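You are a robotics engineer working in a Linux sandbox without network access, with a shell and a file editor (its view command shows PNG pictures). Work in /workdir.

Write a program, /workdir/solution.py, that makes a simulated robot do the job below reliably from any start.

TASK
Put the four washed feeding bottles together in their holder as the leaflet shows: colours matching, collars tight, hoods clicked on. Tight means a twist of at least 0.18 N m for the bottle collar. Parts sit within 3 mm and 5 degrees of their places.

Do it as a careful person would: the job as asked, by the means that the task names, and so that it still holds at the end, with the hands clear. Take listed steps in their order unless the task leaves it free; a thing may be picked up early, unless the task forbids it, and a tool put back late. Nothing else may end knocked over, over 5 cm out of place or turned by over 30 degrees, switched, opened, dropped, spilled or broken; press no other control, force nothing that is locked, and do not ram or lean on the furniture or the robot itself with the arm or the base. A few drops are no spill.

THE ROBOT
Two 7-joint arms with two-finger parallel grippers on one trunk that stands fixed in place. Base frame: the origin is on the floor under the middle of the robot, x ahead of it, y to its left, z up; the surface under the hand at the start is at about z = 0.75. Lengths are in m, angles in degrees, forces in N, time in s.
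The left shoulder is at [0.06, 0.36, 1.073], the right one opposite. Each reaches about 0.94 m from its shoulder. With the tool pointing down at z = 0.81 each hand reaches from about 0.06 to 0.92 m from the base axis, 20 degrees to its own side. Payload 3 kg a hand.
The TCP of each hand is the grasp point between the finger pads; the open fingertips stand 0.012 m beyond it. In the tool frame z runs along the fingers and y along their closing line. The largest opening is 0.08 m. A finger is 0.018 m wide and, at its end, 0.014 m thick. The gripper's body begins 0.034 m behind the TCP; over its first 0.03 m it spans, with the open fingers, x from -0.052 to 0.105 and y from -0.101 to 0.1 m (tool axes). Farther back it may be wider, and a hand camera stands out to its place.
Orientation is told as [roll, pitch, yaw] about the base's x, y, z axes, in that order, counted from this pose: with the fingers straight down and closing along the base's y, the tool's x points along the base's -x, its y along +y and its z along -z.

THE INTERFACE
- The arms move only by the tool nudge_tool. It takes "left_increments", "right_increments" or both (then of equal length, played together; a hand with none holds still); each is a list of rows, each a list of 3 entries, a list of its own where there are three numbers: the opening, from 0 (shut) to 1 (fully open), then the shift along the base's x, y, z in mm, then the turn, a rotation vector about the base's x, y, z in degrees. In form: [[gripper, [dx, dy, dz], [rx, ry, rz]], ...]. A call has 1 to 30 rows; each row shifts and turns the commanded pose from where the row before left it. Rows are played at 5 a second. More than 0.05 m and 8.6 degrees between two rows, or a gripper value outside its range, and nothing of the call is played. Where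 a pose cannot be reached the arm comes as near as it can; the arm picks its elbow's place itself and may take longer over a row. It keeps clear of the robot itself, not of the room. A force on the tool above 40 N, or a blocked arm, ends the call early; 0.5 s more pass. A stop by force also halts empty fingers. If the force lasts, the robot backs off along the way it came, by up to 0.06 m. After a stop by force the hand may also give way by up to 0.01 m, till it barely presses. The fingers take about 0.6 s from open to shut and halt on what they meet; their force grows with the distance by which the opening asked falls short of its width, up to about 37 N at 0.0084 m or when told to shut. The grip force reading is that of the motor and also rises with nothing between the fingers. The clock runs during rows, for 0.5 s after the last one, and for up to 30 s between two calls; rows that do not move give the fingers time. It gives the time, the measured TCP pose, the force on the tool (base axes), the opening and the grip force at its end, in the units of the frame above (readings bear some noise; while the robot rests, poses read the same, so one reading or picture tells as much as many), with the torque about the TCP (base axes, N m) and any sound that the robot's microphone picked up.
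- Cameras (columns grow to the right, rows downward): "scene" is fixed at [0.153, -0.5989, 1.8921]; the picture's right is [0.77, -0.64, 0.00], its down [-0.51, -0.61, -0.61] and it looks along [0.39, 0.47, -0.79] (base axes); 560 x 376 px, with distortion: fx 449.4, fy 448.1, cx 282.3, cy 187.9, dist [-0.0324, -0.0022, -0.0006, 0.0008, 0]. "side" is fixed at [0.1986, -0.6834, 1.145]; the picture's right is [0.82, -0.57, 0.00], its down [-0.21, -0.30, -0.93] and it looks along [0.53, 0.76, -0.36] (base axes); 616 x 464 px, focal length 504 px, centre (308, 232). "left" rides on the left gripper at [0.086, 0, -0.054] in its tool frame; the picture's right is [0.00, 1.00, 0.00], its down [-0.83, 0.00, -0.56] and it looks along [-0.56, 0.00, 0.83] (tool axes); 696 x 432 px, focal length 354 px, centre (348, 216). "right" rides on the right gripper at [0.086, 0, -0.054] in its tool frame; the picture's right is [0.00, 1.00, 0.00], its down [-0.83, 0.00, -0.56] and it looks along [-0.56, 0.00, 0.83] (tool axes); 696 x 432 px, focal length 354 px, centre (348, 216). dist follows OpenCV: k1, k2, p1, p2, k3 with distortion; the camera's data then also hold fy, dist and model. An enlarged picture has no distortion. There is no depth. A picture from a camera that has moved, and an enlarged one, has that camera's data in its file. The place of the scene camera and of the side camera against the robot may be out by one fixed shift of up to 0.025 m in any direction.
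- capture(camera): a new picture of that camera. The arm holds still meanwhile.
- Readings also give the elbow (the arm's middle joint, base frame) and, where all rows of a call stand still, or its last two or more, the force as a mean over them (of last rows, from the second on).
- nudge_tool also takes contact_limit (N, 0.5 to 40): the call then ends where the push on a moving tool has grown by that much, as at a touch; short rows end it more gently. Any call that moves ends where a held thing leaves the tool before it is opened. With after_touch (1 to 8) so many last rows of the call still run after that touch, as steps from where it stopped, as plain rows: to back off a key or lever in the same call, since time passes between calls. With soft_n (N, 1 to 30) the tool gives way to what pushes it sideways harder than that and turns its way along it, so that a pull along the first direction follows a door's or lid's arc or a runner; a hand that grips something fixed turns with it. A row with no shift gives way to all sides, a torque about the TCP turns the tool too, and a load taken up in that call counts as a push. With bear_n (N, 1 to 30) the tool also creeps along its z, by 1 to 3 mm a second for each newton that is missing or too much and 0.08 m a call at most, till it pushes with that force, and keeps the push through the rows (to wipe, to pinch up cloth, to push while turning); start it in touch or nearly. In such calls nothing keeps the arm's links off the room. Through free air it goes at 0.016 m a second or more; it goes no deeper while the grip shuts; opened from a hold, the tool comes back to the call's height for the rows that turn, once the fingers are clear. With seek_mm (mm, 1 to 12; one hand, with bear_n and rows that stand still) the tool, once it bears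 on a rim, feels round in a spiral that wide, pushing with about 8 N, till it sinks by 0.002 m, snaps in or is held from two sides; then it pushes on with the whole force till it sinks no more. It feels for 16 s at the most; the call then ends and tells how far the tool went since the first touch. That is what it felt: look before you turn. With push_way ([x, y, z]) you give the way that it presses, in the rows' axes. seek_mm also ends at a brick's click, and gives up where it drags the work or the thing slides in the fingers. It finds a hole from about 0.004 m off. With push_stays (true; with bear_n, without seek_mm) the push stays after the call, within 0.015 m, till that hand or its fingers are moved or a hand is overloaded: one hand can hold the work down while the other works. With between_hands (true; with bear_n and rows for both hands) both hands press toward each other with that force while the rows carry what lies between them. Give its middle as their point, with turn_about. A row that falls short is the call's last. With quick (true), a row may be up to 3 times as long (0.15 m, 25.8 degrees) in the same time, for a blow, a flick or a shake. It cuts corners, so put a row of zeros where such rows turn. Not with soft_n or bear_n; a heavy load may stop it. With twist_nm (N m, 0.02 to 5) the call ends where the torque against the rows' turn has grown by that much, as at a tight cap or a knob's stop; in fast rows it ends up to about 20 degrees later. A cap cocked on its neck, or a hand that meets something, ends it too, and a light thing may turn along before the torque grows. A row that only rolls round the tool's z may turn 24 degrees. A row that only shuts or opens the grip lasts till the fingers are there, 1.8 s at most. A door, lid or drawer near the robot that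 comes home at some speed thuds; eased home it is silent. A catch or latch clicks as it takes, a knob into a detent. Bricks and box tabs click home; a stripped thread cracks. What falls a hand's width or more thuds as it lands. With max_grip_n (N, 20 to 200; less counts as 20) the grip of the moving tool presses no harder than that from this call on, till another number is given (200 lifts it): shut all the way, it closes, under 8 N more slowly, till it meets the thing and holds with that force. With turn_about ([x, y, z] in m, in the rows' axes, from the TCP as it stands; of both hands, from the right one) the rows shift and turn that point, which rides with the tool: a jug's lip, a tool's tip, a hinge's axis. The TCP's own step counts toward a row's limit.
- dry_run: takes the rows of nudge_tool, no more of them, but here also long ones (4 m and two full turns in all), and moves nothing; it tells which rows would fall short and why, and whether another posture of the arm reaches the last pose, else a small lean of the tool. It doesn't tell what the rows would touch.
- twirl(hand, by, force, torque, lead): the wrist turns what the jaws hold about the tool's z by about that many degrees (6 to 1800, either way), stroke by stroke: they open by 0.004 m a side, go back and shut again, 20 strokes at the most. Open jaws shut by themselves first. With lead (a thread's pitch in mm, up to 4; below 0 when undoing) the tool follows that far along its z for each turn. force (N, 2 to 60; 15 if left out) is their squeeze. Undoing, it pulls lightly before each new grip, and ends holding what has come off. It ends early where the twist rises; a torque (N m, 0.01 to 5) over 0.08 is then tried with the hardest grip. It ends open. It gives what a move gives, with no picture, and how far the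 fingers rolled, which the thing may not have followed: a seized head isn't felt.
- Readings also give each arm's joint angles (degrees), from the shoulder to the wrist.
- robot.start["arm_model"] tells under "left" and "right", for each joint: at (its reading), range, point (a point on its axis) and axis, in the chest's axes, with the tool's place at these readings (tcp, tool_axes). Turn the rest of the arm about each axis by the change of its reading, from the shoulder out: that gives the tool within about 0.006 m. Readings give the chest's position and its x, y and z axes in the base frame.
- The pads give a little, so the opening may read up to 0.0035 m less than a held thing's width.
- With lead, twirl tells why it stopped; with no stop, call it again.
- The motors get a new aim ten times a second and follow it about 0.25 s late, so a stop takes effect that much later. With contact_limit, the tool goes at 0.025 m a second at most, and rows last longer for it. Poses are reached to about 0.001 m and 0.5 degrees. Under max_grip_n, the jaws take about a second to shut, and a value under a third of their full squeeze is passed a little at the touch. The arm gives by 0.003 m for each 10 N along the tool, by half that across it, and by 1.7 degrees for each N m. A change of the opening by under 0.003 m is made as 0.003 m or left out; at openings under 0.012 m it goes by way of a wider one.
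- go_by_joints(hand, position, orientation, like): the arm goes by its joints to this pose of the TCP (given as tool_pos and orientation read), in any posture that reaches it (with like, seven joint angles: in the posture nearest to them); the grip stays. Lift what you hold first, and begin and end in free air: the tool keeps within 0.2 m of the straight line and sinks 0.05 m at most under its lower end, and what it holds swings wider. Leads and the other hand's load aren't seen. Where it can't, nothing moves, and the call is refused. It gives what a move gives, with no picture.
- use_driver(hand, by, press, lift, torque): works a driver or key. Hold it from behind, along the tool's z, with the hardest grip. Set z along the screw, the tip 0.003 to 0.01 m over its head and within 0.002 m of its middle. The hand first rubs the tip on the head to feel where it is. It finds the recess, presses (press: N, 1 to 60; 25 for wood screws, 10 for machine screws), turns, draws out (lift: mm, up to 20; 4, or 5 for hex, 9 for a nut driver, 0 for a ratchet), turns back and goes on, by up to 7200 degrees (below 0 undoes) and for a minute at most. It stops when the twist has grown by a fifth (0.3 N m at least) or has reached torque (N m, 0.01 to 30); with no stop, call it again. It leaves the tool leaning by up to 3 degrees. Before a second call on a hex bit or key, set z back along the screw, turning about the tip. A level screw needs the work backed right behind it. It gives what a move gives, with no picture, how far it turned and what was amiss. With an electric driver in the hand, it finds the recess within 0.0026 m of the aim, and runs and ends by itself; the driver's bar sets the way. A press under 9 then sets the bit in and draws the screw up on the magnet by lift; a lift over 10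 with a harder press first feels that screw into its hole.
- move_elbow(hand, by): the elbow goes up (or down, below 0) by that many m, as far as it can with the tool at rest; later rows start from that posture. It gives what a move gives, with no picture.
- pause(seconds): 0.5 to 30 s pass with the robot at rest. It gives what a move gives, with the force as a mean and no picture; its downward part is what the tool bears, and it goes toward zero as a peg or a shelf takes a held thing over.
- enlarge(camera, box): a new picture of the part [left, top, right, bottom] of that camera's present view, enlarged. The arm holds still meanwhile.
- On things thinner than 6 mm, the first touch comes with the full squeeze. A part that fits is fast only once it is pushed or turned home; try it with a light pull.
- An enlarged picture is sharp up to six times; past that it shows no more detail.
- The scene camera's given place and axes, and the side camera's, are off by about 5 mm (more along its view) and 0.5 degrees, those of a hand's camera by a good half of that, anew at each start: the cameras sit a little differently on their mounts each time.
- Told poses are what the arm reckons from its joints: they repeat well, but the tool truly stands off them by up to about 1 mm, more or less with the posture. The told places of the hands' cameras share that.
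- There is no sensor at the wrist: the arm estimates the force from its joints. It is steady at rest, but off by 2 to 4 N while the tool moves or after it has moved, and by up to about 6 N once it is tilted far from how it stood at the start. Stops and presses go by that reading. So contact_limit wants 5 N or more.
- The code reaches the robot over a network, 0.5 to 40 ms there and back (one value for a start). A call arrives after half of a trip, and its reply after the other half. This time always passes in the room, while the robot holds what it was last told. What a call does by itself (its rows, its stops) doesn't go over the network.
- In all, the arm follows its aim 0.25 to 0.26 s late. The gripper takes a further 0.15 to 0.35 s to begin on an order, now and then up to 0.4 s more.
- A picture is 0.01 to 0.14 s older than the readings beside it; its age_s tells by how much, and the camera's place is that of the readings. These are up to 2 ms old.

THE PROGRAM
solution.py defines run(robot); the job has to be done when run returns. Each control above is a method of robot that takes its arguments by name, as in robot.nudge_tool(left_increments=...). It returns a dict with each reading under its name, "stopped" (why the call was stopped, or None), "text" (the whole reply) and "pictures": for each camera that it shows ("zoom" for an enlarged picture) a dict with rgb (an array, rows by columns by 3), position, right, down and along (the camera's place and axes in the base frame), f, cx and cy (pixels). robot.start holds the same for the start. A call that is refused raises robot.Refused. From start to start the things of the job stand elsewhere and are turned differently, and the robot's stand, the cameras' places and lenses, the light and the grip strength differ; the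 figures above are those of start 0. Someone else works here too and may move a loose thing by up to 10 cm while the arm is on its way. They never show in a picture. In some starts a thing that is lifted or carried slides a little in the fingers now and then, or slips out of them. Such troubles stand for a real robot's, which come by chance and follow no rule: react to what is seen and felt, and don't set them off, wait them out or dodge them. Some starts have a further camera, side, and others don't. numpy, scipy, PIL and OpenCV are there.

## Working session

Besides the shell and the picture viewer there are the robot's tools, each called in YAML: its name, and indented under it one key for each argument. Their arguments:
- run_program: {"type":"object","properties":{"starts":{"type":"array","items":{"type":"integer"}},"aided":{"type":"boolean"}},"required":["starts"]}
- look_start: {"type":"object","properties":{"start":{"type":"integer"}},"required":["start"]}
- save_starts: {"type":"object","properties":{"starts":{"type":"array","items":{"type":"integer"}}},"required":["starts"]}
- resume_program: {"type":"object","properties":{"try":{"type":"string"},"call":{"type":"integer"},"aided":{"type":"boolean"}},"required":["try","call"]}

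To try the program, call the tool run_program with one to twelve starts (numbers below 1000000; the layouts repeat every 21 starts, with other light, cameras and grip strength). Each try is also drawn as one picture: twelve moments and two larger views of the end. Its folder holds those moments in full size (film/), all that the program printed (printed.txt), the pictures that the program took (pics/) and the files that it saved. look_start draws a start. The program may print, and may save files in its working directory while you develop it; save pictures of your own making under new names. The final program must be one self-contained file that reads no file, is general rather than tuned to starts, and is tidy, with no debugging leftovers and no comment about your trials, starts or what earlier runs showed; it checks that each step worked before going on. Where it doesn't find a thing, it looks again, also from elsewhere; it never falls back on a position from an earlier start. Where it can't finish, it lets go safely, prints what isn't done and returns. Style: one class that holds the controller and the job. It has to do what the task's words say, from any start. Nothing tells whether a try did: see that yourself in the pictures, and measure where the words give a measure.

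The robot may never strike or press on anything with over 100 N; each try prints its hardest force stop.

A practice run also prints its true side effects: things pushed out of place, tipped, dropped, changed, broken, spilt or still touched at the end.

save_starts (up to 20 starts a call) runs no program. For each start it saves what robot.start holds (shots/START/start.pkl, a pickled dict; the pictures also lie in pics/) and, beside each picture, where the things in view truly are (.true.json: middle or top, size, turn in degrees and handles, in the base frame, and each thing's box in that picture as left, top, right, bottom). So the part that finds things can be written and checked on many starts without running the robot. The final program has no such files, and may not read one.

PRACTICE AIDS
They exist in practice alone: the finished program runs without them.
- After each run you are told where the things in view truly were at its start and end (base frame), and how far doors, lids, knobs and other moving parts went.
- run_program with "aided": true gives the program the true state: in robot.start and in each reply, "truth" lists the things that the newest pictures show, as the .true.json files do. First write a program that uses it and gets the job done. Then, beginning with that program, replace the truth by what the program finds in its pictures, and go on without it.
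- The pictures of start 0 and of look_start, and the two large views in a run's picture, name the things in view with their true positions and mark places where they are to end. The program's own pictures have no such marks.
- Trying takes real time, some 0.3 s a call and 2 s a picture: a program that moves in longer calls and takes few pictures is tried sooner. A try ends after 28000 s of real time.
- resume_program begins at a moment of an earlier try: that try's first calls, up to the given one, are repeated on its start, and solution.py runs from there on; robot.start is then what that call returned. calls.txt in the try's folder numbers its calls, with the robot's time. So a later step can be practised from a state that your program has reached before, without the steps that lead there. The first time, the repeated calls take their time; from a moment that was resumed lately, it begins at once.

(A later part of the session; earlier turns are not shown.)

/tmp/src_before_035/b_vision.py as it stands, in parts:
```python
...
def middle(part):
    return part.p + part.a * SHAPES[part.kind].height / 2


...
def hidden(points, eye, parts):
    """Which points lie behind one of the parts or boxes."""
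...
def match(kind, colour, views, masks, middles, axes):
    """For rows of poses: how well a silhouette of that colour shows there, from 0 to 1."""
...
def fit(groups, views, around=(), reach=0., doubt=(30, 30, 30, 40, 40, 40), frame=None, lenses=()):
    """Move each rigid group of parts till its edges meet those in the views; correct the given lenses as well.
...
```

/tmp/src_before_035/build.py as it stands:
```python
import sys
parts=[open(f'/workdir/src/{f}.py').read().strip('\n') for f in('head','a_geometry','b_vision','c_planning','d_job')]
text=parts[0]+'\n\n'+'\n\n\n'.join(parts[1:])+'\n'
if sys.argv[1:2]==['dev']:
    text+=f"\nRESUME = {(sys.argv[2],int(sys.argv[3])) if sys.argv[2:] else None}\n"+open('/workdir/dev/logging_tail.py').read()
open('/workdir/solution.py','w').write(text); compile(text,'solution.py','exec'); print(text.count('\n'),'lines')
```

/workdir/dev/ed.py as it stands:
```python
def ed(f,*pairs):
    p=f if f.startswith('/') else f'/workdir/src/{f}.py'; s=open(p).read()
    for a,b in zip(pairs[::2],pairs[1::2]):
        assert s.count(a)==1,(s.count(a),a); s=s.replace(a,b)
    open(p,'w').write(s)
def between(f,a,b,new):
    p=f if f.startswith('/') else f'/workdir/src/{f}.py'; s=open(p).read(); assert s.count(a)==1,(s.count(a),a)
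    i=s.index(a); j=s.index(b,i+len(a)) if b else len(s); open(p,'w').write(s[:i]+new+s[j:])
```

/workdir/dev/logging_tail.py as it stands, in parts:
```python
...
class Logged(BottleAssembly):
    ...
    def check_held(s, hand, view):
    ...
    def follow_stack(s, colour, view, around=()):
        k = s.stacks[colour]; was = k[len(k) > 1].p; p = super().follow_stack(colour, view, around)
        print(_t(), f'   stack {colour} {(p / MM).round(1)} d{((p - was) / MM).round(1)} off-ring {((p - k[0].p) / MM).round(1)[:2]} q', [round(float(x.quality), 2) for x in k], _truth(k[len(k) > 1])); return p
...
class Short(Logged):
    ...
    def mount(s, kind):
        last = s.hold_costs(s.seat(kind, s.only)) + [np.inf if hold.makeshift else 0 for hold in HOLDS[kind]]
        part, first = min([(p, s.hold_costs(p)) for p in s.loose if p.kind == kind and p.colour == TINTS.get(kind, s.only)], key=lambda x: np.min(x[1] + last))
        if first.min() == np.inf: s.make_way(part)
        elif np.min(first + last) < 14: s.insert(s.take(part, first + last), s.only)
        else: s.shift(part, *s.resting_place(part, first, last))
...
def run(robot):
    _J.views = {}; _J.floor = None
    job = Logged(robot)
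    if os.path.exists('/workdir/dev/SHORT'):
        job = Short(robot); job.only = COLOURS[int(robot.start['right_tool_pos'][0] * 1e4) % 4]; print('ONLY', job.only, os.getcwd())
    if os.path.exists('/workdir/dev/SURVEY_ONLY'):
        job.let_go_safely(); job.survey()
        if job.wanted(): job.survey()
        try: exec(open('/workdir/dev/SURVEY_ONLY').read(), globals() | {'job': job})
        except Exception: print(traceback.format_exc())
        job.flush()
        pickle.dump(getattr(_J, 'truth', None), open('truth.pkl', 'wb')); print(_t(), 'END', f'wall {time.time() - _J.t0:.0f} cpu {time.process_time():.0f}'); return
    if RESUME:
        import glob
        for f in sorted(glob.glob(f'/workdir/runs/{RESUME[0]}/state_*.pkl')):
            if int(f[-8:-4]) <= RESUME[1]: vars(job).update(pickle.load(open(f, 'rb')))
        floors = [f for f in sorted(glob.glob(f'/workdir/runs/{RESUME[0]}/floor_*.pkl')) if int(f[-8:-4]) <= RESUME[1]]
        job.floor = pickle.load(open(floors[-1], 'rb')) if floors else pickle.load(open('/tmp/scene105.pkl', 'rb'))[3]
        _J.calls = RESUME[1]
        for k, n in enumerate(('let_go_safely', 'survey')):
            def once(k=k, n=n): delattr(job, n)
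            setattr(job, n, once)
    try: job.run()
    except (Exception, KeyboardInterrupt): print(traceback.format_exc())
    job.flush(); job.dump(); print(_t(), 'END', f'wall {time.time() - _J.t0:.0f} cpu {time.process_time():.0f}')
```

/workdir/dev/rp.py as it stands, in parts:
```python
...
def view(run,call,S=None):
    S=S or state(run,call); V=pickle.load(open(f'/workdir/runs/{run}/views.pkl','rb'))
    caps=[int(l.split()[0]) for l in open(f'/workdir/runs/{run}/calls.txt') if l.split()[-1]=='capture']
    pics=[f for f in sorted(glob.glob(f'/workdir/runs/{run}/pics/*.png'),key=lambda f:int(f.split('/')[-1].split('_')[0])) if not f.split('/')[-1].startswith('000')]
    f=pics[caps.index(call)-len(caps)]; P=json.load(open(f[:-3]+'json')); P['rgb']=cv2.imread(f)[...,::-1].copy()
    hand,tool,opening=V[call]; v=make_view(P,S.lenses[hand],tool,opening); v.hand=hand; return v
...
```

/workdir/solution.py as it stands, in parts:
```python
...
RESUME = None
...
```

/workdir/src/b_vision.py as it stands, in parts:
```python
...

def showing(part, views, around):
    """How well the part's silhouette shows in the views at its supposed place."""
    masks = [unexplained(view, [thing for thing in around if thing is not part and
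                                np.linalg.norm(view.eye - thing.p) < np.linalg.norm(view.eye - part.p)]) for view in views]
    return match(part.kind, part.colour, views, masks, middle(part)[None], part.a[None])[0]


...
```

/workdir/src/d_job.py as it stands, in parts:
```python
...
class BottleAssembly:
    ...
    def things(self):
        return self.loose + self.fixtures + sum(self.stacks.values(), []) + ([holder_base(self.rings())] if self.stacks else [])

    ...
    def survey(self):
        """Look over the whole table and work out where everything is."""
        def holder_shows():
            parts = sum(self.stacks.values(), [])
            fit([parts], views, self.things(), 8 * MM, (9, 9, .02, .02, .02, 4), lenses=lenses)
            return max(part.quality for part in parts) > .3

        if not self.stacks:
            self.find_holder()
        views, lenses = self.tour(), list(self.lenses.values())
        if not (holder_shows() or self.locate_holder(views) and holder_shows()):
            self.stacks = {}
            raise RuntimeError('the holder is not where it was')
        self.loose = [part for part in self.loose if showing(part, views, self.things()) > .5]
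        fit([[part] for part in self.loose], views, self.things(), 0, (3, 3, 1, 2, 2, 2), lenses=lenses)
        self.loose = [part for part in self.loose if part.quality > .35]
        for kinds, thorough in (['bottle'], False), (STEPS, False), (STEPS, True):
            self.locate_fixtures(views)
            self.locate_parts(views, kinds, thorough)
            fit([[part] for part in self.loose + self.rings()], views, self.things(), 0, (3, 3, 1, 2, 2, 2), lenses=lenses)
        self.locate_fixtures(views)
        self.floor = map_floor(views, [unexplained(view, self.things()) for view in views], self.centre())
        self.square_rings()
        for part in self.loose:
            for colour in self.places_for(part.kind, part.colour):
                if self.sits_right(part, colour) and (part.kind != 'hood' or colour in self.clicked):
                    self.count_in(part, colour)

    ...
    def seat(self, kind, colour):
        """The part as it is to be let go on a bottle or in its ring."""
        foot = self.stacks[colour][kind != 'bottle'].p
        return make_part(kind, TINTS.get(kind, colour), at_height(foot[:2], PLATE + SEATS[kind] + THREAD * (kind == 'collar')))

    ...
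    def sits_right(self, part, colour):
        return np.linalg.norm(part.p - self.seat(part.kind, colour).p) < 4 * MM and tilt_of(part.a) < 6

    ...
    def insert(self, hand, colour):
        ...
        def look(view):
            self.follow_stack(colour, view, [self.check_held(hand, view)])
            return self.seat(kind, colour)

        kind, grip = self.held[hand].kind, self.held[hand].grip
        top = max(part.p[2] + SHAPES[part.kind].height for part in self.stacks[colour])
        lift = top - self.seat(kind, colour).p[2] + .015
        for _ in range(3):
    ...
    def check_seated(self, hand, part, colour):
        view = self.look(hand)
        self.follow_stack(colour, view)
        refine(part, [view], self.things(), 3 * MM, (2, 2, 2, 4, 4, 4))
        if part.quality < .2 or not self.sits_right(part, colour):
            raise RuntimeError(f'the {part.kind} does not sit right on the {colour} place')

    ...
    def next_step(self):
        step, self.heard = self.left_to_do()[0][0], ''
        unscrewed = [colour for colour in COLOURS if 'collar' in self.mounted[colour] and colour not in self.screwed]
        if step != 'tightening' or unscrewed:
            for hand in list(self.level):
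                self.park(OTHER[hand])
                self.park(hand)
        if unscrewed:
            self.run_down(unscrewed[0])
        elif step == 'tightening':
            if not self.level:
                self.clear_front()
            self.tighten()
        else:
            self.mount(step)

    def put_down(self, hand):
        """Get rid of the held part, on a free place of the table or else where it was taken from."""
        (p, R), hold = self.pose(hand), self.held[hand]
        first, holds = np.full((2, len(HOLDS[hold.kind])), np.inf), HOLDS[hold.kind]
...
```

```bash
cd /workdir && cat > /tmp/e.py <<'EOF'
exec(open('/workdir/dev/ed.py').read())
ed('d_job',
"""        self.loose = [part for part in self.loose if showing(part, views, self.things()) > .5]
        fit([[part] for part in self.loose], views""",
"""        for colour, stack in self.stacks.items():
            if self.mounted[colour] and colour not in self.screwed and not shows(stack[-1], views, self.things()):
                del stack[-1], self.mounted[colour][-1]
        self.loose = [part for part in self.loose if shows(part, views, self.things())]
        fit([[part] for part in self.loose], views""",
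"""            self.follow_stack(colour, view, [self.check_held(hand, view)])
            return self.seat(kind, colour)
""",
"""            self.follow_stack(colour, view, [self.check_held(hand, view)])
            if kind == 'collar' and self.stacks[colour][-1].quality < .17:
                self.failed.append((hand, *view.tool))
                raise RuntimeError(f'the teat does not show on the {colour} bottle')
            return self.seat(kind, colour)
""",
"""        if part.quality < .2 or not self.sits_right(part, colour):""",
"""        if part.quality < (.38 if part.kind == 'teat' else .27) or not self.sits_right(part, colour):""",
"""        else:
            self.mount(step)
""",
"""        else:
            self.mount(step)
        if 'thud' in self.heard:
            raise RuntimeError('something has fallen')
""")
ed('b_vision',
'''def showing(part, views, around):
    """How well the part's silhouette shows in the views at its supposed place."""''',
'''def shows(part, views, around):
    """Whether the part's silhouette shows in the views at its supposed place. Most of a tube may be hidden."""''',
"""    return match(part.kind, part.colour, views, masks, middle(part)[None], part.a[None])[0]
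""",
"""    return match(part.kind, part.colour, views, masks, middle(part)[None], part.a[None])[0] > (.2 if part.kind == 'tube' else .47)
""")
ed('/workdir/dev/logging_tail.py',
"""        for k, n in enumerate(('let_go_safely', 'survey')):""",
"""        for k, n in enumerate(('let_go_safely', 'survey') if RESUME[1] > 0 and not os.path.exists('/workdir/dev/RESURVEY') else ()):""")
EOF
python3 /tmp/e.py; cat src/build.py; grep -n "showing" -r src dev/sim.py dev/logging_tail.py
```

```text
import sys
parts=[open(f'/workdir/src/{f}.py').read().strip('\n') for f in('head','a_geometry','b_vision','c_planning','d_job')]
text=parts[0]+'\n\n'+'\n\n\n'.join(parts[1:])+'\n'
if sys.argv[1:2]==['dev']:
    text+=f"\nRESUME = {(sys.argv[2],int(sys.argv[3])) if sys.argv[2:] else None}\n"+open('/workdir/dev/logging_tail.py').read()
open('/workdir/solution.py','w').write(text); compile(text,'solution.py','exec'); print(text.count('\n'),'lines')
```

```bash
cd /workdir && touch dev/RESURVEY && python3 src/build.py dev 035_start295 476 && sed -n 474,478p runs/035_start295/calls.txt
```

```text
2026 lines
474 742.3 s nudge_tool
475 743.1 s nudge_tool
476 743.1 s capture
477 746.5 s dry_run
478 750.5 s nudge_tool
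```

resume_program:
  try: "035_start295"
  call: 476
  aided: true

```text
start 295: the program ran to its end; ended at 1758 s after 543 calls; force stops 0; side effects: none; picture: runs/036_start295/film.png
truly, at the start (base frame, m): bottle holder middle [0.624, 0.031, 0.767], turned -91.0 degrees; feeding bottle middle [0.615, 0.337, 0.814], turned -94.0 degrees; vent tube middle [0.527, 0.425, 0.77], turned 97.0 degrees; rubber teat middle [0.451, -0.195, 0.777], turned -87.0 degrees; feeding bottle middle [0.415, 0.285, 0.814], turned 26.0 degrees; vent tube middle [0.531, 0.286, 0.77], turned -84.0 degrees; rubber teat middle [0.559, -0.357, 0.777], turned -171.0 degrees; feeding bottle middle [0.706, 0.403, 0.814], turned -31.0 degrees; vent tube middle [0.634, 0.444, 0.767], turned 12.0 degrees; rubber teat middle [0.64, -0.311, 0.777], turned 9.0 degrees; feeding bottle middle [0.447, 0.438, 0.814], turned 172.0 degrees; vent tube middle [0.781, 0.322, 0.791], turned -53.0 degrees; rubber teat middle [0.703, -0.326, 0.777], turned 70.0 degrees; bottle collar middle [0.535, -0.267, 0.768], turned -87.0 degrees; bottle hood middle [0.836, -0.259, 0.773], turned 72.0 degrees; bottle collar middle [0.691, -0.226, 0.768], turned 82.0 degrees
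truly, at the end (base frame, m): bottle holder middle [0.624, 0.022, 0.767], turned -90.0 degrees; feeding bottle middle [0.624, 0.138, 0.816], turned 107.0 degrees; vent tube middle [0.623, -0.097, 0.847], turned -60.0 degrees; rubber teat middle [0.624, 0.138, 0.894], turned 116.0 degrees; feeding bottle middle [0.623, 0.06, 0.816], turned 166.0 degrees; vent tube middle [0.624, 0.138, 0.847], turned -59.0 degrees; rubber teat middle [0.623, -0.096, 0.894], turned 31.0 degrees; feeding bottle middle [0.623, -0.017, 0.816], turned 165.0 degrees; vent tube middle [0.624, -0.017, 0.847], turned -161.0 degrees; rubber teat middle [0.624, -0.017, 0.894], turned -160.0 degrees; feeding bottle middle [0.623, -0.097, 0.816], turned 45.0 degrees; vent tube middle [0.623, 0.06, 0.847], turned 148.0 degrees; rubber teat middle [0.623, 0.061, 0.894], turned -92.0 degrees; bottle collar middle [0.624, 0.138, 0.871], turned -121.0 degrees; bottle hood middle [0.624, 0.138, 0.898], turned 73.0 degrees; bottle collar middle [0.623, 0.06, 0.871], turned 92.0 degrees
[1019 t1758] All four bottles are put together.
```

```bash
cd /workdir && rm dev/RESURVEY; head -24 runs/036_start295/log.txt | cut -c1-200; grep -c . runs/036_start295/log.txt; grep "Setback\|stop " runs/036_start295/log.txt | cut -c1-170
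```

```text
[478 t749]    posture right [-21.6, -51.3, 11.9, 149.4, 9.0, 81.2, -15.3] [-5.6, -50.0, -0.2, 149.7, -0.2, 80.2, -5.6]
[496 t774]    posture right [-23.8, -51.5, 13.0, 149.2, 10.3, 81.4, -16.9] [-6.2, -50.1, 0.3, 149.7, 0.2, 80.3, -5.9]
[512 t792] SURVEY [0.6232 0.0212 0.76  ] 4 blocks; wanted [] cpu 24 [array([ 0. , -2. , -0.3]), array([ 1.8,  1.7, -1. ])]
   weak: []
[512 t792] STEP teat wall 1096 cpu 26
[512 t792]  take left teat/amber [623.  137.7 883.4] t25 q0.47 slant 15 w0.025
[521 t829]    down [ 0.6 -0.2 -0.8] F [1.2, 0.2, 2.4] tilt 15
[522 t831]    seen teat/amber [623.6 139.1 883.2] t25 q0.59 moved [ 0.5  1.4 -0.2]  ERR [0.5 0.8 1.2] tilt 25 tool [14.1, -5.7, -137.2] w 0.024 15.3
[525 t834]    held d[ 0.9 -0.7  0.1] da[0.6 4.3 0.2] q0.64 w0.024 f15.8  ERR [-0.5  0.7  1.1] tilt 25
[530 t838]    held d[-0.8  0.   0.3] da[-0.1 -0.6 -0. ] q0.59 w0.024 f16.0  ERR [-0.7 -0.3  1.3] tilt 4
[530 t838]    stack pink [622.8 139.  760. ] d[-0.2  0.1  0. ] off-ring [-0.7  0.5] q [0.45, 0.45, 0.49]  ERR [-1.2  0.   0. ] tilt 0
[533 t843]    down [0.2 0.2 0.1] F [1.9, 1.3, 2.2] tilt 11
[535 t846]    down [-0.   0.  -0.3] F [0.3, 2.0, 3.1] tilt 11
[540 t851]    stack pink [622.7 138.8 760. ] d[-0.  -0.2  0. ] off-ring [-0.8  0.5] q [0.48, 0.43, 0.11]  ERR [-1.3 -0.2  0. ] tilt 0
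[540 t851]    seated teat/amber [622.2 138.7 874.9] t0 q0.64 off [-0.6 -0.2 -0.1]  ERR [-0.8 -0.3 -0.4] tilt 0
[540 t851] STEP collar wall 1169 cpu 29
[540 t851]  take right collar/blue [ 691.  -224.7  758.8] t1 q0.54 slant 0 w0.0492
[550 t873]    down [-0.3  0.1 -0.5] F [-0.7, -0.5, 1.3] tilt 1
[551 t875]    seen collar/blue [ 690.4 -225.3  758.5] t1 q0.57 moved [-0.6 -0.3 -0.3]  ERR [-0.5 -0.3  0.5] tilt 0 tool [-0.4, 0.4, 0.2] w 0.048 39.1
[554 t877]    held d[-0.5  0.6 -0.1] da[-0.2 -0.3  0. ] q0.56 w0.048 f39.2  ERR [ 0.3  0.9 -0.5] tilt 0
[559 t883]    held d[-0.5 -0.1  0. ] da[-0. -0.  0.] q0.56 w0.048 f38.7  ERR [-0.2  0.5  0.3] tilt 0
[559 t883]    stack blue [624.1  60.7 760. ] d[0.5 0.7 0. ] off-ring [0.8 0.3] q [0.48, 0.53, 0.27, 0.58]  ERR [0.1 0.7 0. ] tilt 0
[562 t891]    down [0.  0.2 0.3] F [-0.3, -0.3, 2.2] tilt 0
[567 t896]    stack blue [624.3  60.9 760. ] d[0.2 0.1 0. ] off-ring [1.  0.3] q [0.49, 0.49, 0.0, 0.59]  ERR [0.3 0.9 0. ] tilt 0
174
[920 t1599]    stop stopped in row 15 (right hand): the force on the tool changed by as much as was asked None [0.6251, 0.0601, 0.8987] F [-1.8, 0.8, 2.6] w 0.0488
[921 t1601]    stop stopped in row 3 (right hand): the force on the tool changed by as much as was asked None [0.6243, 0.06, 0.8957] F [-0.6, -0.2, 1.5] w 0.0488
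[923 t1605]    stop  snap [0.6253, 0.0608, 0.8943] F [-4.0, -4.1, 20.8] w 0.0484
[952 t1654]    stop  snap [0.6241, -0.0157, 0.8936] F [-3.0, -3.9, 20.7] w 0.0492
[981 t1699]    stop  snap [0.6248, 0.1398, 0.8941] F [-3.8, -4.7, 22.0] w 0.0492
[1012 t1745]    stop  snap [0.6243, -0.0947, 0.8974] F [-5.3, -0.8, 23.1] w 0.0488
```

```bash
cd /workdir && ls dev/SHORT dev/SURVEY_ONLY dev/RESURVEY 2>&1 | wc -l; python3 src/build.py dev
```

```text
3
2026 lines
```

run_program:
  starts: [324,325,326,328,329,331,332,333,334,335]
  aided: true

```text
start 324: the program ran to its end; ended at 1188 s after 614 calls; force stops 0; side effects: none; picture: runs/037_start324/film.png
truly, at the start (base frame, m): bottle holder middle [0.73, -0.021, 0.767], turned -95.0 degrees; feeding bottle middle [0.655, 0.292, 0.814], turned -32.0 degrees; vent tube middle [0.749, 0.22, 0.77], turned 39.0 degrees; rubber teat middle [0.565, -0.238, 0.777], turned -90.0 degrees; feeding bottle middle [0.57, 0.283, 0.814], turned -87.0 degrees; vent tube middle [0.654, 0.197, 0.807], turned -87.0 degrees; rubber teat middle [0.645, -0.238, 0.777], turned -90.0 degrees; feeding bottle middle [0.8, 0.34, 0.814], turned 98.0 degrees; vent tube middle [0.549, 0.345, 0.77], turned -166.0 degrees; rubber teat middle [0.681, -0.472, 0.769], turned -132.0 degrees; feeding bottle middle [0.664, 0.377, 0.814], turned 140.0 degrees; vent tube middle [0.906, 0.189, 0.762], turned 77.0 degrees; rubber teat middle [0.854, -0.241, 0.775], turned 136.0 degrees; bottle collar middle [0.645, -0.315, 0.768], turned -90.0 degrees; bottle hood middle [0.828, -0.442, 0.78], turned -131.0 degrees; bottle collar middle [0.835, -0.308, 0.768], turned 1.0 degrees
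truly, at the end (base frame, m): bottle holder middle [0.759, -0.041, 0.767], turned -91.0 degrees; feeding bottle middle [0.76, 0.076, 0.816], turned -32.0 degrees; vent tube middle [0.759, -0.079, 0.847], turned 160.0 degrees; rubber teat middle [0.565, -0.238, 0.777], turned -90.0 degrees; feeding bottle middle [0.759, -0.002, 0.816], turned -87.0 degrees; vent tube middle [0.76, 0.077, 0.847], turned -88.0 degrees; rubber teat middle [0.645, -0.238, 0.777], turned -90.0 degrees; feeding bottle middle [0.758, -0.079, 0.816], turned 82.0 degrees; vent tube middle [0.759, -0.001, 0.847], turned 105.0 degrees; rubber teat middle [0.681, -0.472, 0.769], turned -132.0 degrees; feeding bottle middle [0.757, -0.158, 0.816], turned 16.0 degrees; vent tube middle [0.906, 0.189, 0.762], turned 77.0 degrees; rubber teat middle [0.854, -0.241, 0.775], turned 136.0 degrees; bottle collar middle [0.645, -0.315, 0.768], turned -90.0 degrees; bottle hood middle [0.828, -0.442, 0.78], turned -131.0 degrees; bottle collar middle [0.835, -0.308, 0.768], turned 1.0 degrees
[54 t110] Setback: the left hand missed the blue ring
[275 t497] Setback: the white tube is not where it was
[358 t675] Setback: the left hand has no room at the white tube
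[434 t818] Setback: the white tube is out of reach
[470 t872] Setback: the white tube is out of reach
[506 t948] Setback: the white tube is out of reach
[542 t1027] Setback: the white tube is out of reach
[578 t1109] Setback: the white tube is out of reach
[614 t1188] Setback: the white tube is out of reach
[614 t1188] Traceback (most recent call last):
  File "solution.py", line 2024, in run
    try: job.run()
         ~~~~~~~^^
  Fil

start 325: the program ran to its end; ended at 1633 s after 917 calls; force stops 0; side effects: none; picture: runs/037_start325/film.png
truly, at the start (base frame, m): bottle holder middle [0.606, 0.081, 0.767], turned -90.0 degrees; feeding bottle middle [0.6, 0.416, 0.814], turned -121.0 degrees; vent tube middle [0.502, 0.465, 0.77], turned 104.0 degrees; rubber teat middle [0.455, -0.136, 0.777], turned -90.0 degrees; feeding bottle middle [0.512, 0.347, 0.814], turned -107.0 degrees; vent tube middle [0.416, 0.329, 0.767], turned 121.0 degrees; rubber teat middle [0.535, -0.136, 0.777], turned -90.0 degrees; feeding bottle middle [0.713, 0.395, 0.814], turned 179.0 degrees; vent tube middle [0.408, 0.499, 0.766], turned 77.0 degrees; rubber teat middle [0.615, -0.136, 0.777], turned -90.0 degrees; feeding bottle middle [0.611, 0.5, 0.814], turned -4.0 degrees; vent tube middle [0.821, 0.296, 0.762], turned -125.0 degrees; rubber teat middle [0.829, -0.213, 0.769], turned -94.0 degrees; bottle collar middle [0.535, -0.213, 0.768], turned -90.0 degrees; bottle hood middle [0.693, -0.333, 0.781], turned -127.0 degrees; bottle collar middle [0.735, -0.105, 0.765], turned -89.0 degrees
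truly, at the end (base frame, m): bottle holder middle [0.607, 0.079, 0.767], turned -90.0 degrees; feeding bottle middle [0.607, 0.197, 0.816], turned 74.0 degrees; vent tube middle [0.607, 0.197, 0.847], turned -41.0 degrees; rubber teat middle [0.607, 0.118, 0.894], turned 109.0 degrees; feeding bottle middle [0.607, 0.118, 0.816], turned 46.0 degrees; vent tube middle [0.606, 0.041, 0.847], turned -27.0 degrees; rubber teat middle [0.607, 0.197, 0.894], turned 112.0 degrees; feeding bottle middle [0.606, 0.04, 0.816], turned 17.0 degrees; vent tube middle [0.607, 0.118, 0.847], turned -72.0 degrees; rubber teat middle [0.606, 0.041, 0.894], turned 99.0 degrees; feeding bottle middle [0.607, -0.038, 0.816], turned -149.0 degrees; vent tube middle [0.607, -0.038, 0.847], turned -149.0 degrees; rubber teat middle [0.607, -0.038, 0.894], turned 108.0 degrees; bottle collar middle [0.607, 0.197, 0.871], turned -131.0 degrees; bottle hood middle [0.607, 0.197, 0.898], turned -112.0 degrees; bottle collar middle [0.607, 0.118, 0.871], turned -126.0 degrees
[917 t1634] All four bottles are put together.

start 326: the program ran to its end; ended at 1919 s after 1096 calls; force stops 0; side effects: none; picture: runs/037_start326/film.png
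truly, at the start (base frame, m): bottle holder middle [0.641, -0.023, 0.767], turned -80.0 degrees; feeding bottle middle [0.63, 0.306, 0.814], turned -92.0 degrees; vent tube middle [0.42, 0.322, 0.765], turned -94.0 degrees; rubber teat middle [0.425, -0.267, 0.775], turned -99.0 degrees; feeding bottle middle [0.552, 0.27, 0.814], turned 91.0 degrees; vent tube middle [0.459, 0.366, 0.768], turned -93.0 degrees; rubber teat middle [0.601, -0.247, 0.777], turned 118.0 degrees; feeding bottle middle [0.747, 0.319, 0.814], turned 133.0 degrees; vent tube middle [0.663, 0.415, 0.766], turned -54.0 degrees; rubber teat middle [0.626, -0.32, 0.777], turned 61.0 degrees; feeding bottle middle [0.538, 0.341, 0.814], turned -86.0 degrees; vent tube middle [0.687, 0.229, 0.77], turned 143.0 degrees; rubber teat middle [0.741, -0.254, 0.777], turned -98.0 degrees; bottle collar middle [0.583, -0.473, 0.764], turned -97.0 degrees; bottle hood middle [0.868, -0.412, 0.773], turned -34.0 degrees; bottle collar middle [0.715, -0.359, 0.768], turned 111.0 degrees
truly, at the end (base frame, m): bottle holder middle [0.643, -0.025, 0.767], turned -80.0 degrees; feeding bottle middle [0.622, 0.091, 0.816], turned -141.0 degrees; vent tube middle [0.663, -0.141, 0.847], turned 16.0 degrees; rubber teat middle [0.622, 0.09, 0.894], turned 131.0 degrees; feeding bottle middle [0.635, 0.013, 0.816], turned -68.0 degrees; vent tube middle [0.622, 0.09, 0.847], turned 102.0 degrees; rubber teat middle [0.635, 0.013, 0.894], turned -47.0 degrees; feeding bottle middle [0.649, -0.062, 0.816], turned 78.0 degrees; vent tube middle [0.635, 0.013, 0.847], turned -166.0 degrees; rubber teat middle [0.649, -0.063, 0.894], turned 4.0 degrees; feeding bottle middle [0.663, -0.141, 0.816], turned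 110.0 degrees; vent tube middle [0.649, -0.063, 0.847], turned 65.0 degrees; rubber teat middle [0.663, -0.141, 0.894], turned 105.0 degrees; bottle collar middle [0.622, 0.091, 0.871], turned 50.0 degrees; bottle hood middle [0.622, 0.091, 0.898], turned -49.0 degrees; bottle collar middle [0.635, 0.013, 0.871], turned 75.0 degrees
[363 t569] Setback: the teat is not in the right hand
[445 t705] Setback: the teat is not in the right hand
[526 t839] Setback: the teat is not in the right hand
[1096 t1919] All four bottles are put together.

start 328: the program ran to its end; ended at 1227 s after 668 calls; force stops 0; side effects: none; picture: runs/037_start328/film.png
truly, at the start (base frame, m): bottle holder middle [0.618, -0.015, 0.767], turned -97.0 degrees; feeding bottle middle [0.62, 0.331, 0.814], turned -155.0 degrees; vent tube middle [0.491, 0.21, 0.77], turned 30.0 degrees; rubber teat middle [0.426, -0.235, 0.777], turned -6.0 degrees; feeding bottle middle [0.469, 0.279, 0.814], turned 8.0 degrees; vent tube middle [0.557, 0.321, 0.77], turned -53.0 degrees; rubber teat middle [0.527, -0.249, 0.777], turned 81.0 degrees; feeding bottle middle [0.727, 0.387, 0.814], turned -126.0 degrees; vent tube middle [0.599, 0.234, 0.77], turned -32.0 degrees; rubber teat middle [0.625, -0.238, 0.777], turned -90.0 degrees; feeding bottle middle [0.49, 0.396, 0.814], turned -15.0 degrees; vent tube middle [0.749, 0.224, 0.791], turned -176.0 degrees; rubber teat middle [0.913, -0.379, 0.769], turned 33.0 degrees; bottle collar middle [0.522, -0.344, 0.768], turned 92.0 degrees; bottle hood middle [0.725, -0.417, 0.781], turned 67.0 degrees; bottle collar middle [0.82, -0.339, 0.76], turned -116.0 degrees
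truly, at the end (base frame, m): bottle holder middle [0.673, -0.024, 0.767], turned -89.0 degrees; feeding bottle middle [0.672, 0.093, 0.816], turned -155.0 degrees; vent tube middle [0.757, -0.08, 0.762], turned 85.0 degrees; rubber teat middle [0.426, -0.235, 0.777], turned -6.0 degrees; feeding bottle middle [0.672, 0.015, 0.816], turned 8.0 degrees; vent tube middle [0.673, -0.062, 0.847], turned -59.0 degrees; rubber teat middle [0.527, -0.249, 0.777], turned 81.0 degrees; feeding bottle middle [0.673, -0.063, 0.816], turned -125.0 degrees; vent tube middle [0.673, 0.093, 0.847], turned 138.0 degrees; rubber teat middle [0.625, -0.238, 0.777], turned -90.0 degrees; feeding bottle middle [0.674, -0.14, 0.816], turned 0.0 degrees; vent tube middle [0.672, 0.015, 0.847], turned -176.0 degrees; rubber teat middle [0.913, -0.379, 0.769], turned 33.0 degrees; bottle collar middle [0.522, -0.344, 0.768], turned 92.0 degrees; bottle hood middle [0.725, -0.417, 0.781], turned 67.0 degrees; bottle collar middle [0.82, -0.339, 0.76], turned -116.0 degrees
[54 t108] Setback: the left hand missed the blue ring
[250 t431] Setback: the left hand missed the white tube
[320 t557] Setback: the tube does not sit right on the yellow place
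[394 t693] Setback: the tube does not sit right on the pink place
[524 t932] Setback: the white tube is out of reach
[560 t984] Setback: the white tube is out of reach
[596 t1066] Setback: the white tube is out of reach
[632 t1146] Setback: the white tube is out of reach
[668 t1227] Setback: the white tube is out of reach
[668 t1227] Traceback (most recent call last):
  File "solution.py", line 2024, in run
    try: job.run()
         ~~~~~~~^^
  Fil

start 329: the program ran to its end; ended at 1679 s after 970 calls; force stops 0; side effects: none; picture: runs/037_start329/film.png
truly, at the start (base frame, m): bottle holder middle [0.682, 0.025, 0.767], turned -82.0 degrees; feeding bottle middle [0.742, 0.312, 0.814], turned 80.0 degrees; vent tube middle [0.562, 0.441, 0.768], turned 4.0 degrees; rubber teat middle [0.565, -0.188, 0.777], turned -90.0 degrees; feeding bottle middle [0.572, 0.351, 0.814], turned -88.0 degrees; vent tube middle [0.632, 0.269, 0.77], turned 156.0 degrees; rubber teat middle [0.645, -0.188, 0.777], turned -90.0 degrees; feeding bottle middle [0.906, 0.321, 0.806], turned -118.0 degrees; vent tube middle [0.66, 0.427, 0.77], turned 168.0 degrees; rubber teat middle [0.725, -0.188, 0.777], turned -90.0 degrees; feeding bottle middle [0.744, 0.433, 0.814], turned 149.0 degrees; vent tube middle [0.851, 0.407, 0.766], turned -50.0 degrees; rubber teat middle [0.827, -0.198, 0.777], turned 15.0 degrees; bottle collar middle [0.645, -0.281, 0.768], turned 176.0 degrees; bottle hood middle [0.935, -0.283, 0.773], turned -2.0 degrees; bottle collar middle [0.795, -0.296, 0.768], turned 73.0 degrees
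truly, at the end (base frame, m): bottle holder middle [0.683, 0.025, 0.767], turned -82.0 degrees; feeding bottle middle [0.666, 0.14, 0.816], turned 25.0 degrees; vent tube middle [0.666, 0.139, 0.847], turned -61.0 degrees; rubber teat middle [0.677, 0.065, 0.894], turned -142.0 degrees; feeding bottle middle [0.677, 0.064, 0.816], turned -124.0 degrees; vent tube middle [0.677, 0.064, 0.847], turned 100.0 degrees; rubber teat middle [0.688, -0.014, 0.894], turned -142.0 degrees; feeding bottle middle [0.687, -0.014, 0.816], turned 146.0 degrees; vent tube middle [0.699, -0.091, 0.847], turned -32.0 degrees; rubber teat middle [0.698, -0.091, 0.894], turned 120.0 degrees; feeding bottle middle [0.699, -0.092, 0.816], turned -10.0 degrees; vent tube middle [0.688, -0.014, 0.847], turned -96.0 degrees; rubber teat middle [0.665, 0.139, 0.894], turned -36.0 degrees; bottle collar middle [0.666, 0.14, 0.871], turned -115.0 degrees; bottle hood middle [0.666, 0.14, 0.898], turned -32.0 degrees; bottle collar middle [0.677, 0.064, 0.871], turned 158.0 degrees
[373 t561] Setback: the right hand was stopped in row 2 (right hand): the held thing left the tool; the commanded pose is now the 
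[970 t1679] All four bottles are put together.

start 331: the program ran to its end; ended at 1622 s after 938 calls; force stops 0; side effects: none; picture: runs/037_start331/film.png
truly, at the start (base frame, m): bottle holder middle [0.604, 0.076, 0.767], turned -95.0 degrees; feeding bottle middle [0.632, 0.342, 0.814], turned 107.0 degrees; vent tube middle [0.552, 0.423, 0.77], turned 87.0 degrees; rubber teat middle [0.435, -0.136, 0.777], turned -2.0 degrees; feeding bottle middle [0.437, 0.382, 0.814], turned -82.0 degrees; vent tube middle [0.524, 0.296, 0.77], turned 173.0 degrees; rubber teat middle [0.522, -0.13, 0.777], turned -20.0 degrees; feeding bottle middle [0.737, 0.271, 0.814], turned -81.0 degrees; vent tube middle [0.629, 0.475, 0.77], turned 180.0 degrees; rubber teat middle [0.588, -0.126, 0.777], turned 169.0 degrees; feeding bottle middle [0.431, 0.461, 0.814], turned 90.0 degrees; vent tube middle [0.764, 0.446, 0.791], turned 10.0 degrees; rubber teat middle [0.88, -0.278, 0.769], turned 15.0 degrees; bottle collar middle [0.545, -0.215, 0.768], turned -90.0 degrees; bottle hood middle [0.692, -0.132, 0.781], turned 99.0 degrees; bottle collar middle [0.742, -0.225, 0.768], turned 81.0 degrees
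truly, at the end (base frame, m): bottle holder middle [0.604, 0.067, 0.767], turned -91.0 degrees; feeding bottle middle [0.607, 0.184, 0.816], turned -53.0 degrees; vent tube middle [0.604, 0.107, 0.847], turned -115.0 degrees; rubber teat middle [0.603, 0.027, 0.894], turned -166.0 degrees; feeding bottle middle [0.605, 0.107, 0.816], turned 132.0 degrees; vent tube middle [0.607, 0.184, 0.847], turned 9.0 degrees; rubber teat middle [0.607, 0.183, 0.894], turned -169.0 degrees; feeding bottle middle [0.603, 0.028, 0.816], turned 119.0 degrees; vent tube middle [0.6, -0.049, 0.847], turned -20.0 degrees; rubber teat middle [0.604, 0.107, 0.894], turned 6.0 degrees; feeding bottle middle [0.6, -0.049, 0.816], turned -71.0 degrees; vent tube middle [0.603, 0.027, 0.847], turned -166.0 degrees; rubber teat middle [0.601, -0.049, 0.894], turned -140.0 degrees; bottle collar middle [0.607, 0.184, 0.871], turned -111.0 degrees; bottle hood middle [0.607, 0.184, 0.898], turned 23.0 degrees; bottle collar middle [0.605, 0.107, 0.871], turned 74.0 degrees
[477 t759] Setback: the teat does not show on the yellow bottle
[938 t1622] All four bottles are put together.

start 332: the program ran to its end; ended at 2097 s after 1152 calls; force stops 1, the hardest at 40 N; side effects: none; picture: runs/037_start332/film.png
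truly, at the start (base frame, m): bottle holder middle [0.679, 0.087, 0.767], turned -81.0 degrees; feeding bottle middle [0.744, 0.488, 0.814], turned 76.0 degrees; vent tube middle [0.514, 0.353, 0.765], turned 120.0 degrees; rubber teat middle [0.565, -0.138, 0.777], turned -90.0 degrees; feeding bottle middle [0.588, 0.464, 0.814], turned -12.0 degrees; vent tube middle [0.638, 0.332, 0.77], turned 114.0 degrees; rubber teat middle [0.667, -0.136, 0.777], turned -5.0 degrees; feeding bottle middle [0.873, 0.261, 0.806], turned 116.0 degrees; vent tube middle [0.722, 0.315, 0.807], turned -88.0 degrees; rubber teat middle [0.725, -0.138, 0.777], turned -90.0 degrees; feeding bottle middle [0.746, 0.38, 0.814], turned 174.0 degrees; vent tube middle [0.9, 0.349, 0.791], turned 40.0 degrees; rubber teat middle [0.831, -0.127, 0.777], turned 40.0 degrees; bottle collar middle [0.638, -0.262, 0.768], turned 128.0 degrees; bottle hood middle [0.805, -0.298, 0.781], turned -90.0 degrees; bottle collar middle [0.92, -0.284, 0.76], turned -58.0 degrees
truly, at the end (base frame, m): bottle holder middle [0.68, 0.086, 0.767], turned -81.0 degrees; feeding bottle middle [0.66, 0.201, 0.816], turned -85.0 degrees; vent tube middle [0.685, 0.048, 0.847], turned 42.0 degrees; rubber teat middle [0.661, 0.201, 0.894], turned 101.0 degrees; feeding bottle middle [0.674, 0.125, 0.816], turned -141.0 degrees; vent tube middle [0.661, 0.201, 0.847], turned -86.0 degrees; rubber teat middle [0.698, -0.029, 0.894], turned -163.0 degrees; feeding bottle middle [0.685, 0.048, 0.816], turned 28.0 degrees; vent tube middle [0.674, 0.125, 0.847], turned 111.0 degrees; rubber teat middle [0.686, 0.048, 0.894], turned 102.0 degrees; feeding bottle middle [0.697, -0.029, 0.816], turned -2.0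 degrees; vent tube middle [0.698, -0.029, 0.847], turned -119.0 degrees; rubber teat middle [0.674, 0.124, 0.894], turned -127.0 degrees; bottle collar middle [0.66, 0.201, 0.871], turned -149.0 degrees; bottle hood middle [0.66, 0.201, 0.898], turned -31.0 degrees; bottle collar middle [0.674, 0.125, 0.871], turned -122.0 degrees
[214 t348] Setback: the left hand missed the white tube
[283 t476] Setback: a tube is not to be seen
[319 t525] Setback: a tube is not to be seen
[355 t604] Setback: a tube is not to be seen
[391 t685] Setback: a tube is not to be seen
[443 t818] Setback: the left hand has no room at the white tube
[1152 t2097] All four bottles are put together.

start 333: the program ran to its end; ended at 1874 s after 1053 calls; force stops 0; side effects: none; picture: runs/037_start333/film.png
truly, at the start (base frame, m): bottle holder middle [0.732, 0.082, 0.767], turned -78.0 degrees; feeding bottle middle [0.721, 0.353, 0.814], turned 41.0 degrees; vent tube middle [0.532, 0.346, 0.766], turned 139.0 degrees; rubber teat middle [0.573, -0.375, 0.769], turned 36.0 degrees; feeding bottle middle [0.547, 0.429, 0.814], turned 76.0 degrees; vent tube middle [0.63, 0.302, 0.806], turned -79.0 degrees; rubber teat middle [0.66, -0.293, 0.777], turned 95.0 degrees; feeding bottle middle [0.811, 0.448, 0.814], turned -1.0 degrees; vent tube middle [0.619, 0.377, 0.77], turned 5.0 degrees; rubber teat middle [0.725, -0.138, 0.777], turned -90.0 degrees; feeding bottle middle [0.656, 0.492, 0.814], turned 43.0 degrees; vent tube middle [0.897, 0.428, 0.791], turned 35.0 degrees; rubber teat middle [0.924, -0.295, 0.769], turned -99.0 degrees; bottle collar middle [0.645, -0.215, 0.768], turned -90.0 degrees; bottle hood middle [0.785, -0.329, 0.781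], turned 118.0 degrees; bottle collar middle [0.901, -0.201, 0.76], turned 8.0 degrees
truly, at the end (base frame, m): bottle holder middle [0.734, 0.081, 0.767], turned -78.0 degrees; feeding bottle middle [0.709, 0.196, 0.816], turned -177.0 degrees; vent tube middle [0.742, 0.042, 0.847], turned -50.0 degrees; rubber teat middle [0.742, 0.042, 0.894], turned -128.0 degrees; feeding bottle middle [0.725, 0.119, 0.816], turned 22.0 degrees; vent tube middle [0.709, 0.196, 0.847], turned 121.0 degrees; rubber teat middle [0.757, -0.032, 0.894], turned -63.0 degrees; feeding bottle middle [0.741, 0.042, 0.816], turned -117.0 degrees; vent tube middle [0.757, -0.032, 0.847], turned -57.0 degrees; rubber teat middle [0.709, 0.195, 0.894], turned 119.0 degrees; feeding bottle middle [0.757, -0.032, 0.816], turned -103.0 degrees; vent tube middle [0.725, 0.118, 0.847], turned -18.0 degrees; rubber teat middle [0.725, 0.118, 0.894], turned -155.0 degrees; bottle collar middle [0.709, 0.196, 0.871], turned -95.0 degrees; bottle hood middle [0.709, 0.196, 0.898], turned 43.0 degrees; bottle collar middle [0.725, 0.119, 0.871], turned 79.0 degrees
[58 t109] Setback: the bottle is not in the left hand
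[179 t308] Setback: the pink bottle is not where it was
[640 t1091] Setback: the pink collar is not where it was
[1053 t1874] All four bottles are put together.

start 334: the program ran to its end; ended at 1600 s after 909 calls; force stops 0; side effects: none; picture: runs/037_start334/film.png
truly, at the start (base frame, m): bottle holder middle [0.702, -0.076, 0.767], turned -81.0 degrees; feeding bottle middle [0.706, 0.311, 0.814], turned 102.0 degrees; vent tube middle [0.591, 0.336, 0.765], turned -17.0 degrees; rubber teat middle [0.565, -0.288, 0.777], turned -90.0 degrees; feeding bottle middle [0.565, 0.243, 0.814], turned -90.0 degrees; vent tube middle [0.625, 0.347, 0.766], turned -13.0 degrees; rubber teat middle [0.675, -0.287, 0.777], turned 84.0 degrees; feeding bottle middle [0.779, 0.241, 0.814], turned 74.0 degrees; vent tube middle [0.685, 0.224, 0.77], turned -46.0 degrees; rubber teat middle [0.737, -0.287, 0.777], turned -84.0 degrees; feeding bottle middle [0.65, 0.22, 0.814], turned 25.0 degrees; vent tube middle [0.847, 0.103, 0.791], turned 122.0 degrees; rubber teat middle [0.812, -0.264, 0.777], turned -174.0 degrees; bottle collar middle [0.715, -0.371, 0.768], turned 61.0 degrees; bottle hood middle [0.929, -0.397, 0.773], turned 97.0 degrees; bottle collar middle [0.805, -0.365, 0.768], turned -90.0 degrees
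truly, at the end (base frame, m): bottle holder middle [0.704, -0.075, 0.767], turned -81.0 degrees; feeding bottle middle [0.686, 0.04, 0.816], turned -59.0 degrees; vent tube middle [0.709, -0.113, 0.847], turned 97.0 degrees; rubber teat middle [0.697, -0.035, 0.894], turned 102.0 degrees; feeding bottle middle [0.698, -0.036, 0.816], turned 81.0 degrees; vent tube middle [0.697, -0.036, 0.847], turned 11.0 degrees; rubber teat middle [0.709, -0.113, 0.894], turned -84.0 degrees; feeding bottle middle [0.709, -0.113, 0.816], turned -100.0 degrees; vent tube middle [0.721, -0.19, 0.847], turned 49.0 degrees; rubber teat middle [0.721, -0.19, 0.894], turned 108.0 degrees; feeding bottle middle [0.722, -0.19, 0.816], turned -122.0 degrees; vent tube middle [0.686, 0.04, 0.847], turned -39.0 degrees; rubber teat middle [0.686, 0.04, 0.894], turned 19.0 degrees; bottle collar middle [0.686, 0.04, 0.871], turned 25.0 degrees; bottle hood middle [0.686, 0.04, 0.898], turned 68.0 degrees; bottle collar middle [0.698, -0.036, 0.871], turned -155.0 degrees
[304 t492] Setback: the amber teat is not where it was
[909 t1600] All four bottles are put together.

start 335: the program ran to its end; ended at 1054 s after 571 calls; force stops 0; side effects: bb vent3 on the floor; picture: runs/037_start335/film.png
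truly, at the start (base frame, m): bottle holder middle [0.762, 0.121, 0.767], turned -93.0 degrees; feeding bottle middle [0.767, 0.523, 0.814], turned -170.0 degrees; vent tube middle [0.634, 0.364, 0.77], turned 2.0 degrees; rubber teat middle [0.604, -0.231, 0.777], turned 38.0 degrees; feeding bottle middle [0.606, 0.492, 0.814], turned -37.0 degrees; vent tube middle [0.564, 0.425, 0.765], turned -40.0 degrees; rubber teat middle [0.875, -0.31, 0.773], turned 86.0 degrees; feeding bottle middle [0.921, 0.415, 0.806], turned -82.0 degrees; vent tube middle [0.689, 0.554, 0.766], turned -47.0 degrees; rubber teat middle [0.564, -0.089, 0.774], turned -48.0 degrees; feeding bottle middle [0.68, 0.444, 0.814], turned -88.0 degrees; vent tube middle [0.844, 0.463, 0.77], turned -149.0 degrees; rubber teat middle [0.824, -0.086, 0.777], turned -30.0 degrees; bottle collar middle [0.689, -0.137, 0.768], turned 32.0 degrees; bottle hood middle [0.947, -0.225, 0.773], turned -107.0 degrees; bottle collar middle [0.849, -0.23, 0.768], turned -35.0 degrees
truly, at the end (base frame, m): bottle holder middle [0.712, 0.126, 0.767], turned -84.0 degrees; feeding bottle middle [0.699, 0.243, 0.816], turned -170.0 degrees; vent tube middle [0.698, 0.243, 0.847], turned -37.0 degrees; rubber teat middle [0.604, -0.231, 0.777], turned 38.0 degrees; feeding bottle middle [0.708, 0.166, 0.816], turned -7.0 degrees; vent tube middle [0.709, 0.166, 0.847], turned -2.0 degrees; rubber teat middle [0.875, -0.31, 0.773], turned 86.0 degrees; feeding bottle middle [0.717, 0.089, 0.816], turned -127.0 degrees; vent tube middle [0.717, 0.088, 0.847], turned -9.0 degrees; rubber teat middle [0.564, -0.089, 0.774], turned -48.0 degrees; feeding bottle middle [0.726, 0.01, 0.816], turned -84.0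 degrees; vent tube middle [0.508, 0.755, 0.012], turned 11.0 degrees; rubber teat middle [0.824, -0.086, 0.777], turned -30.0 degrees; bottle collar middle [0.689, -0.137, 0.768], turned 32.0 degrees; bottle hood middle [0.947, -0.225, 0.773], turned -107.0 degrees; bottle collar middle [0.849, -0.23, 0.768], turned -35.0 degrees
[47 t100] Setback: the blue ring is not where it was
[227 t384] Setback: the tube is not in the left hand
[356 t601] Setback: a tube is not to be seen
[391 t652] Setback: a tube is not to be seen
[427 t731] Setback: a tube is not to be seen
[463 t813] Setback: a tube is not to be seen
[499 t894] Setback: a tube is not to be seen
[535 t974] Setback: a tube is not to be seen
[571 t1054] Setback: a tube is not to be seen
[571 t1054] Traceback (most recent call last):
  File "solution.py", line 2024, in run
    try: job.run()
         ~~~~~~~^^
  Fil
```

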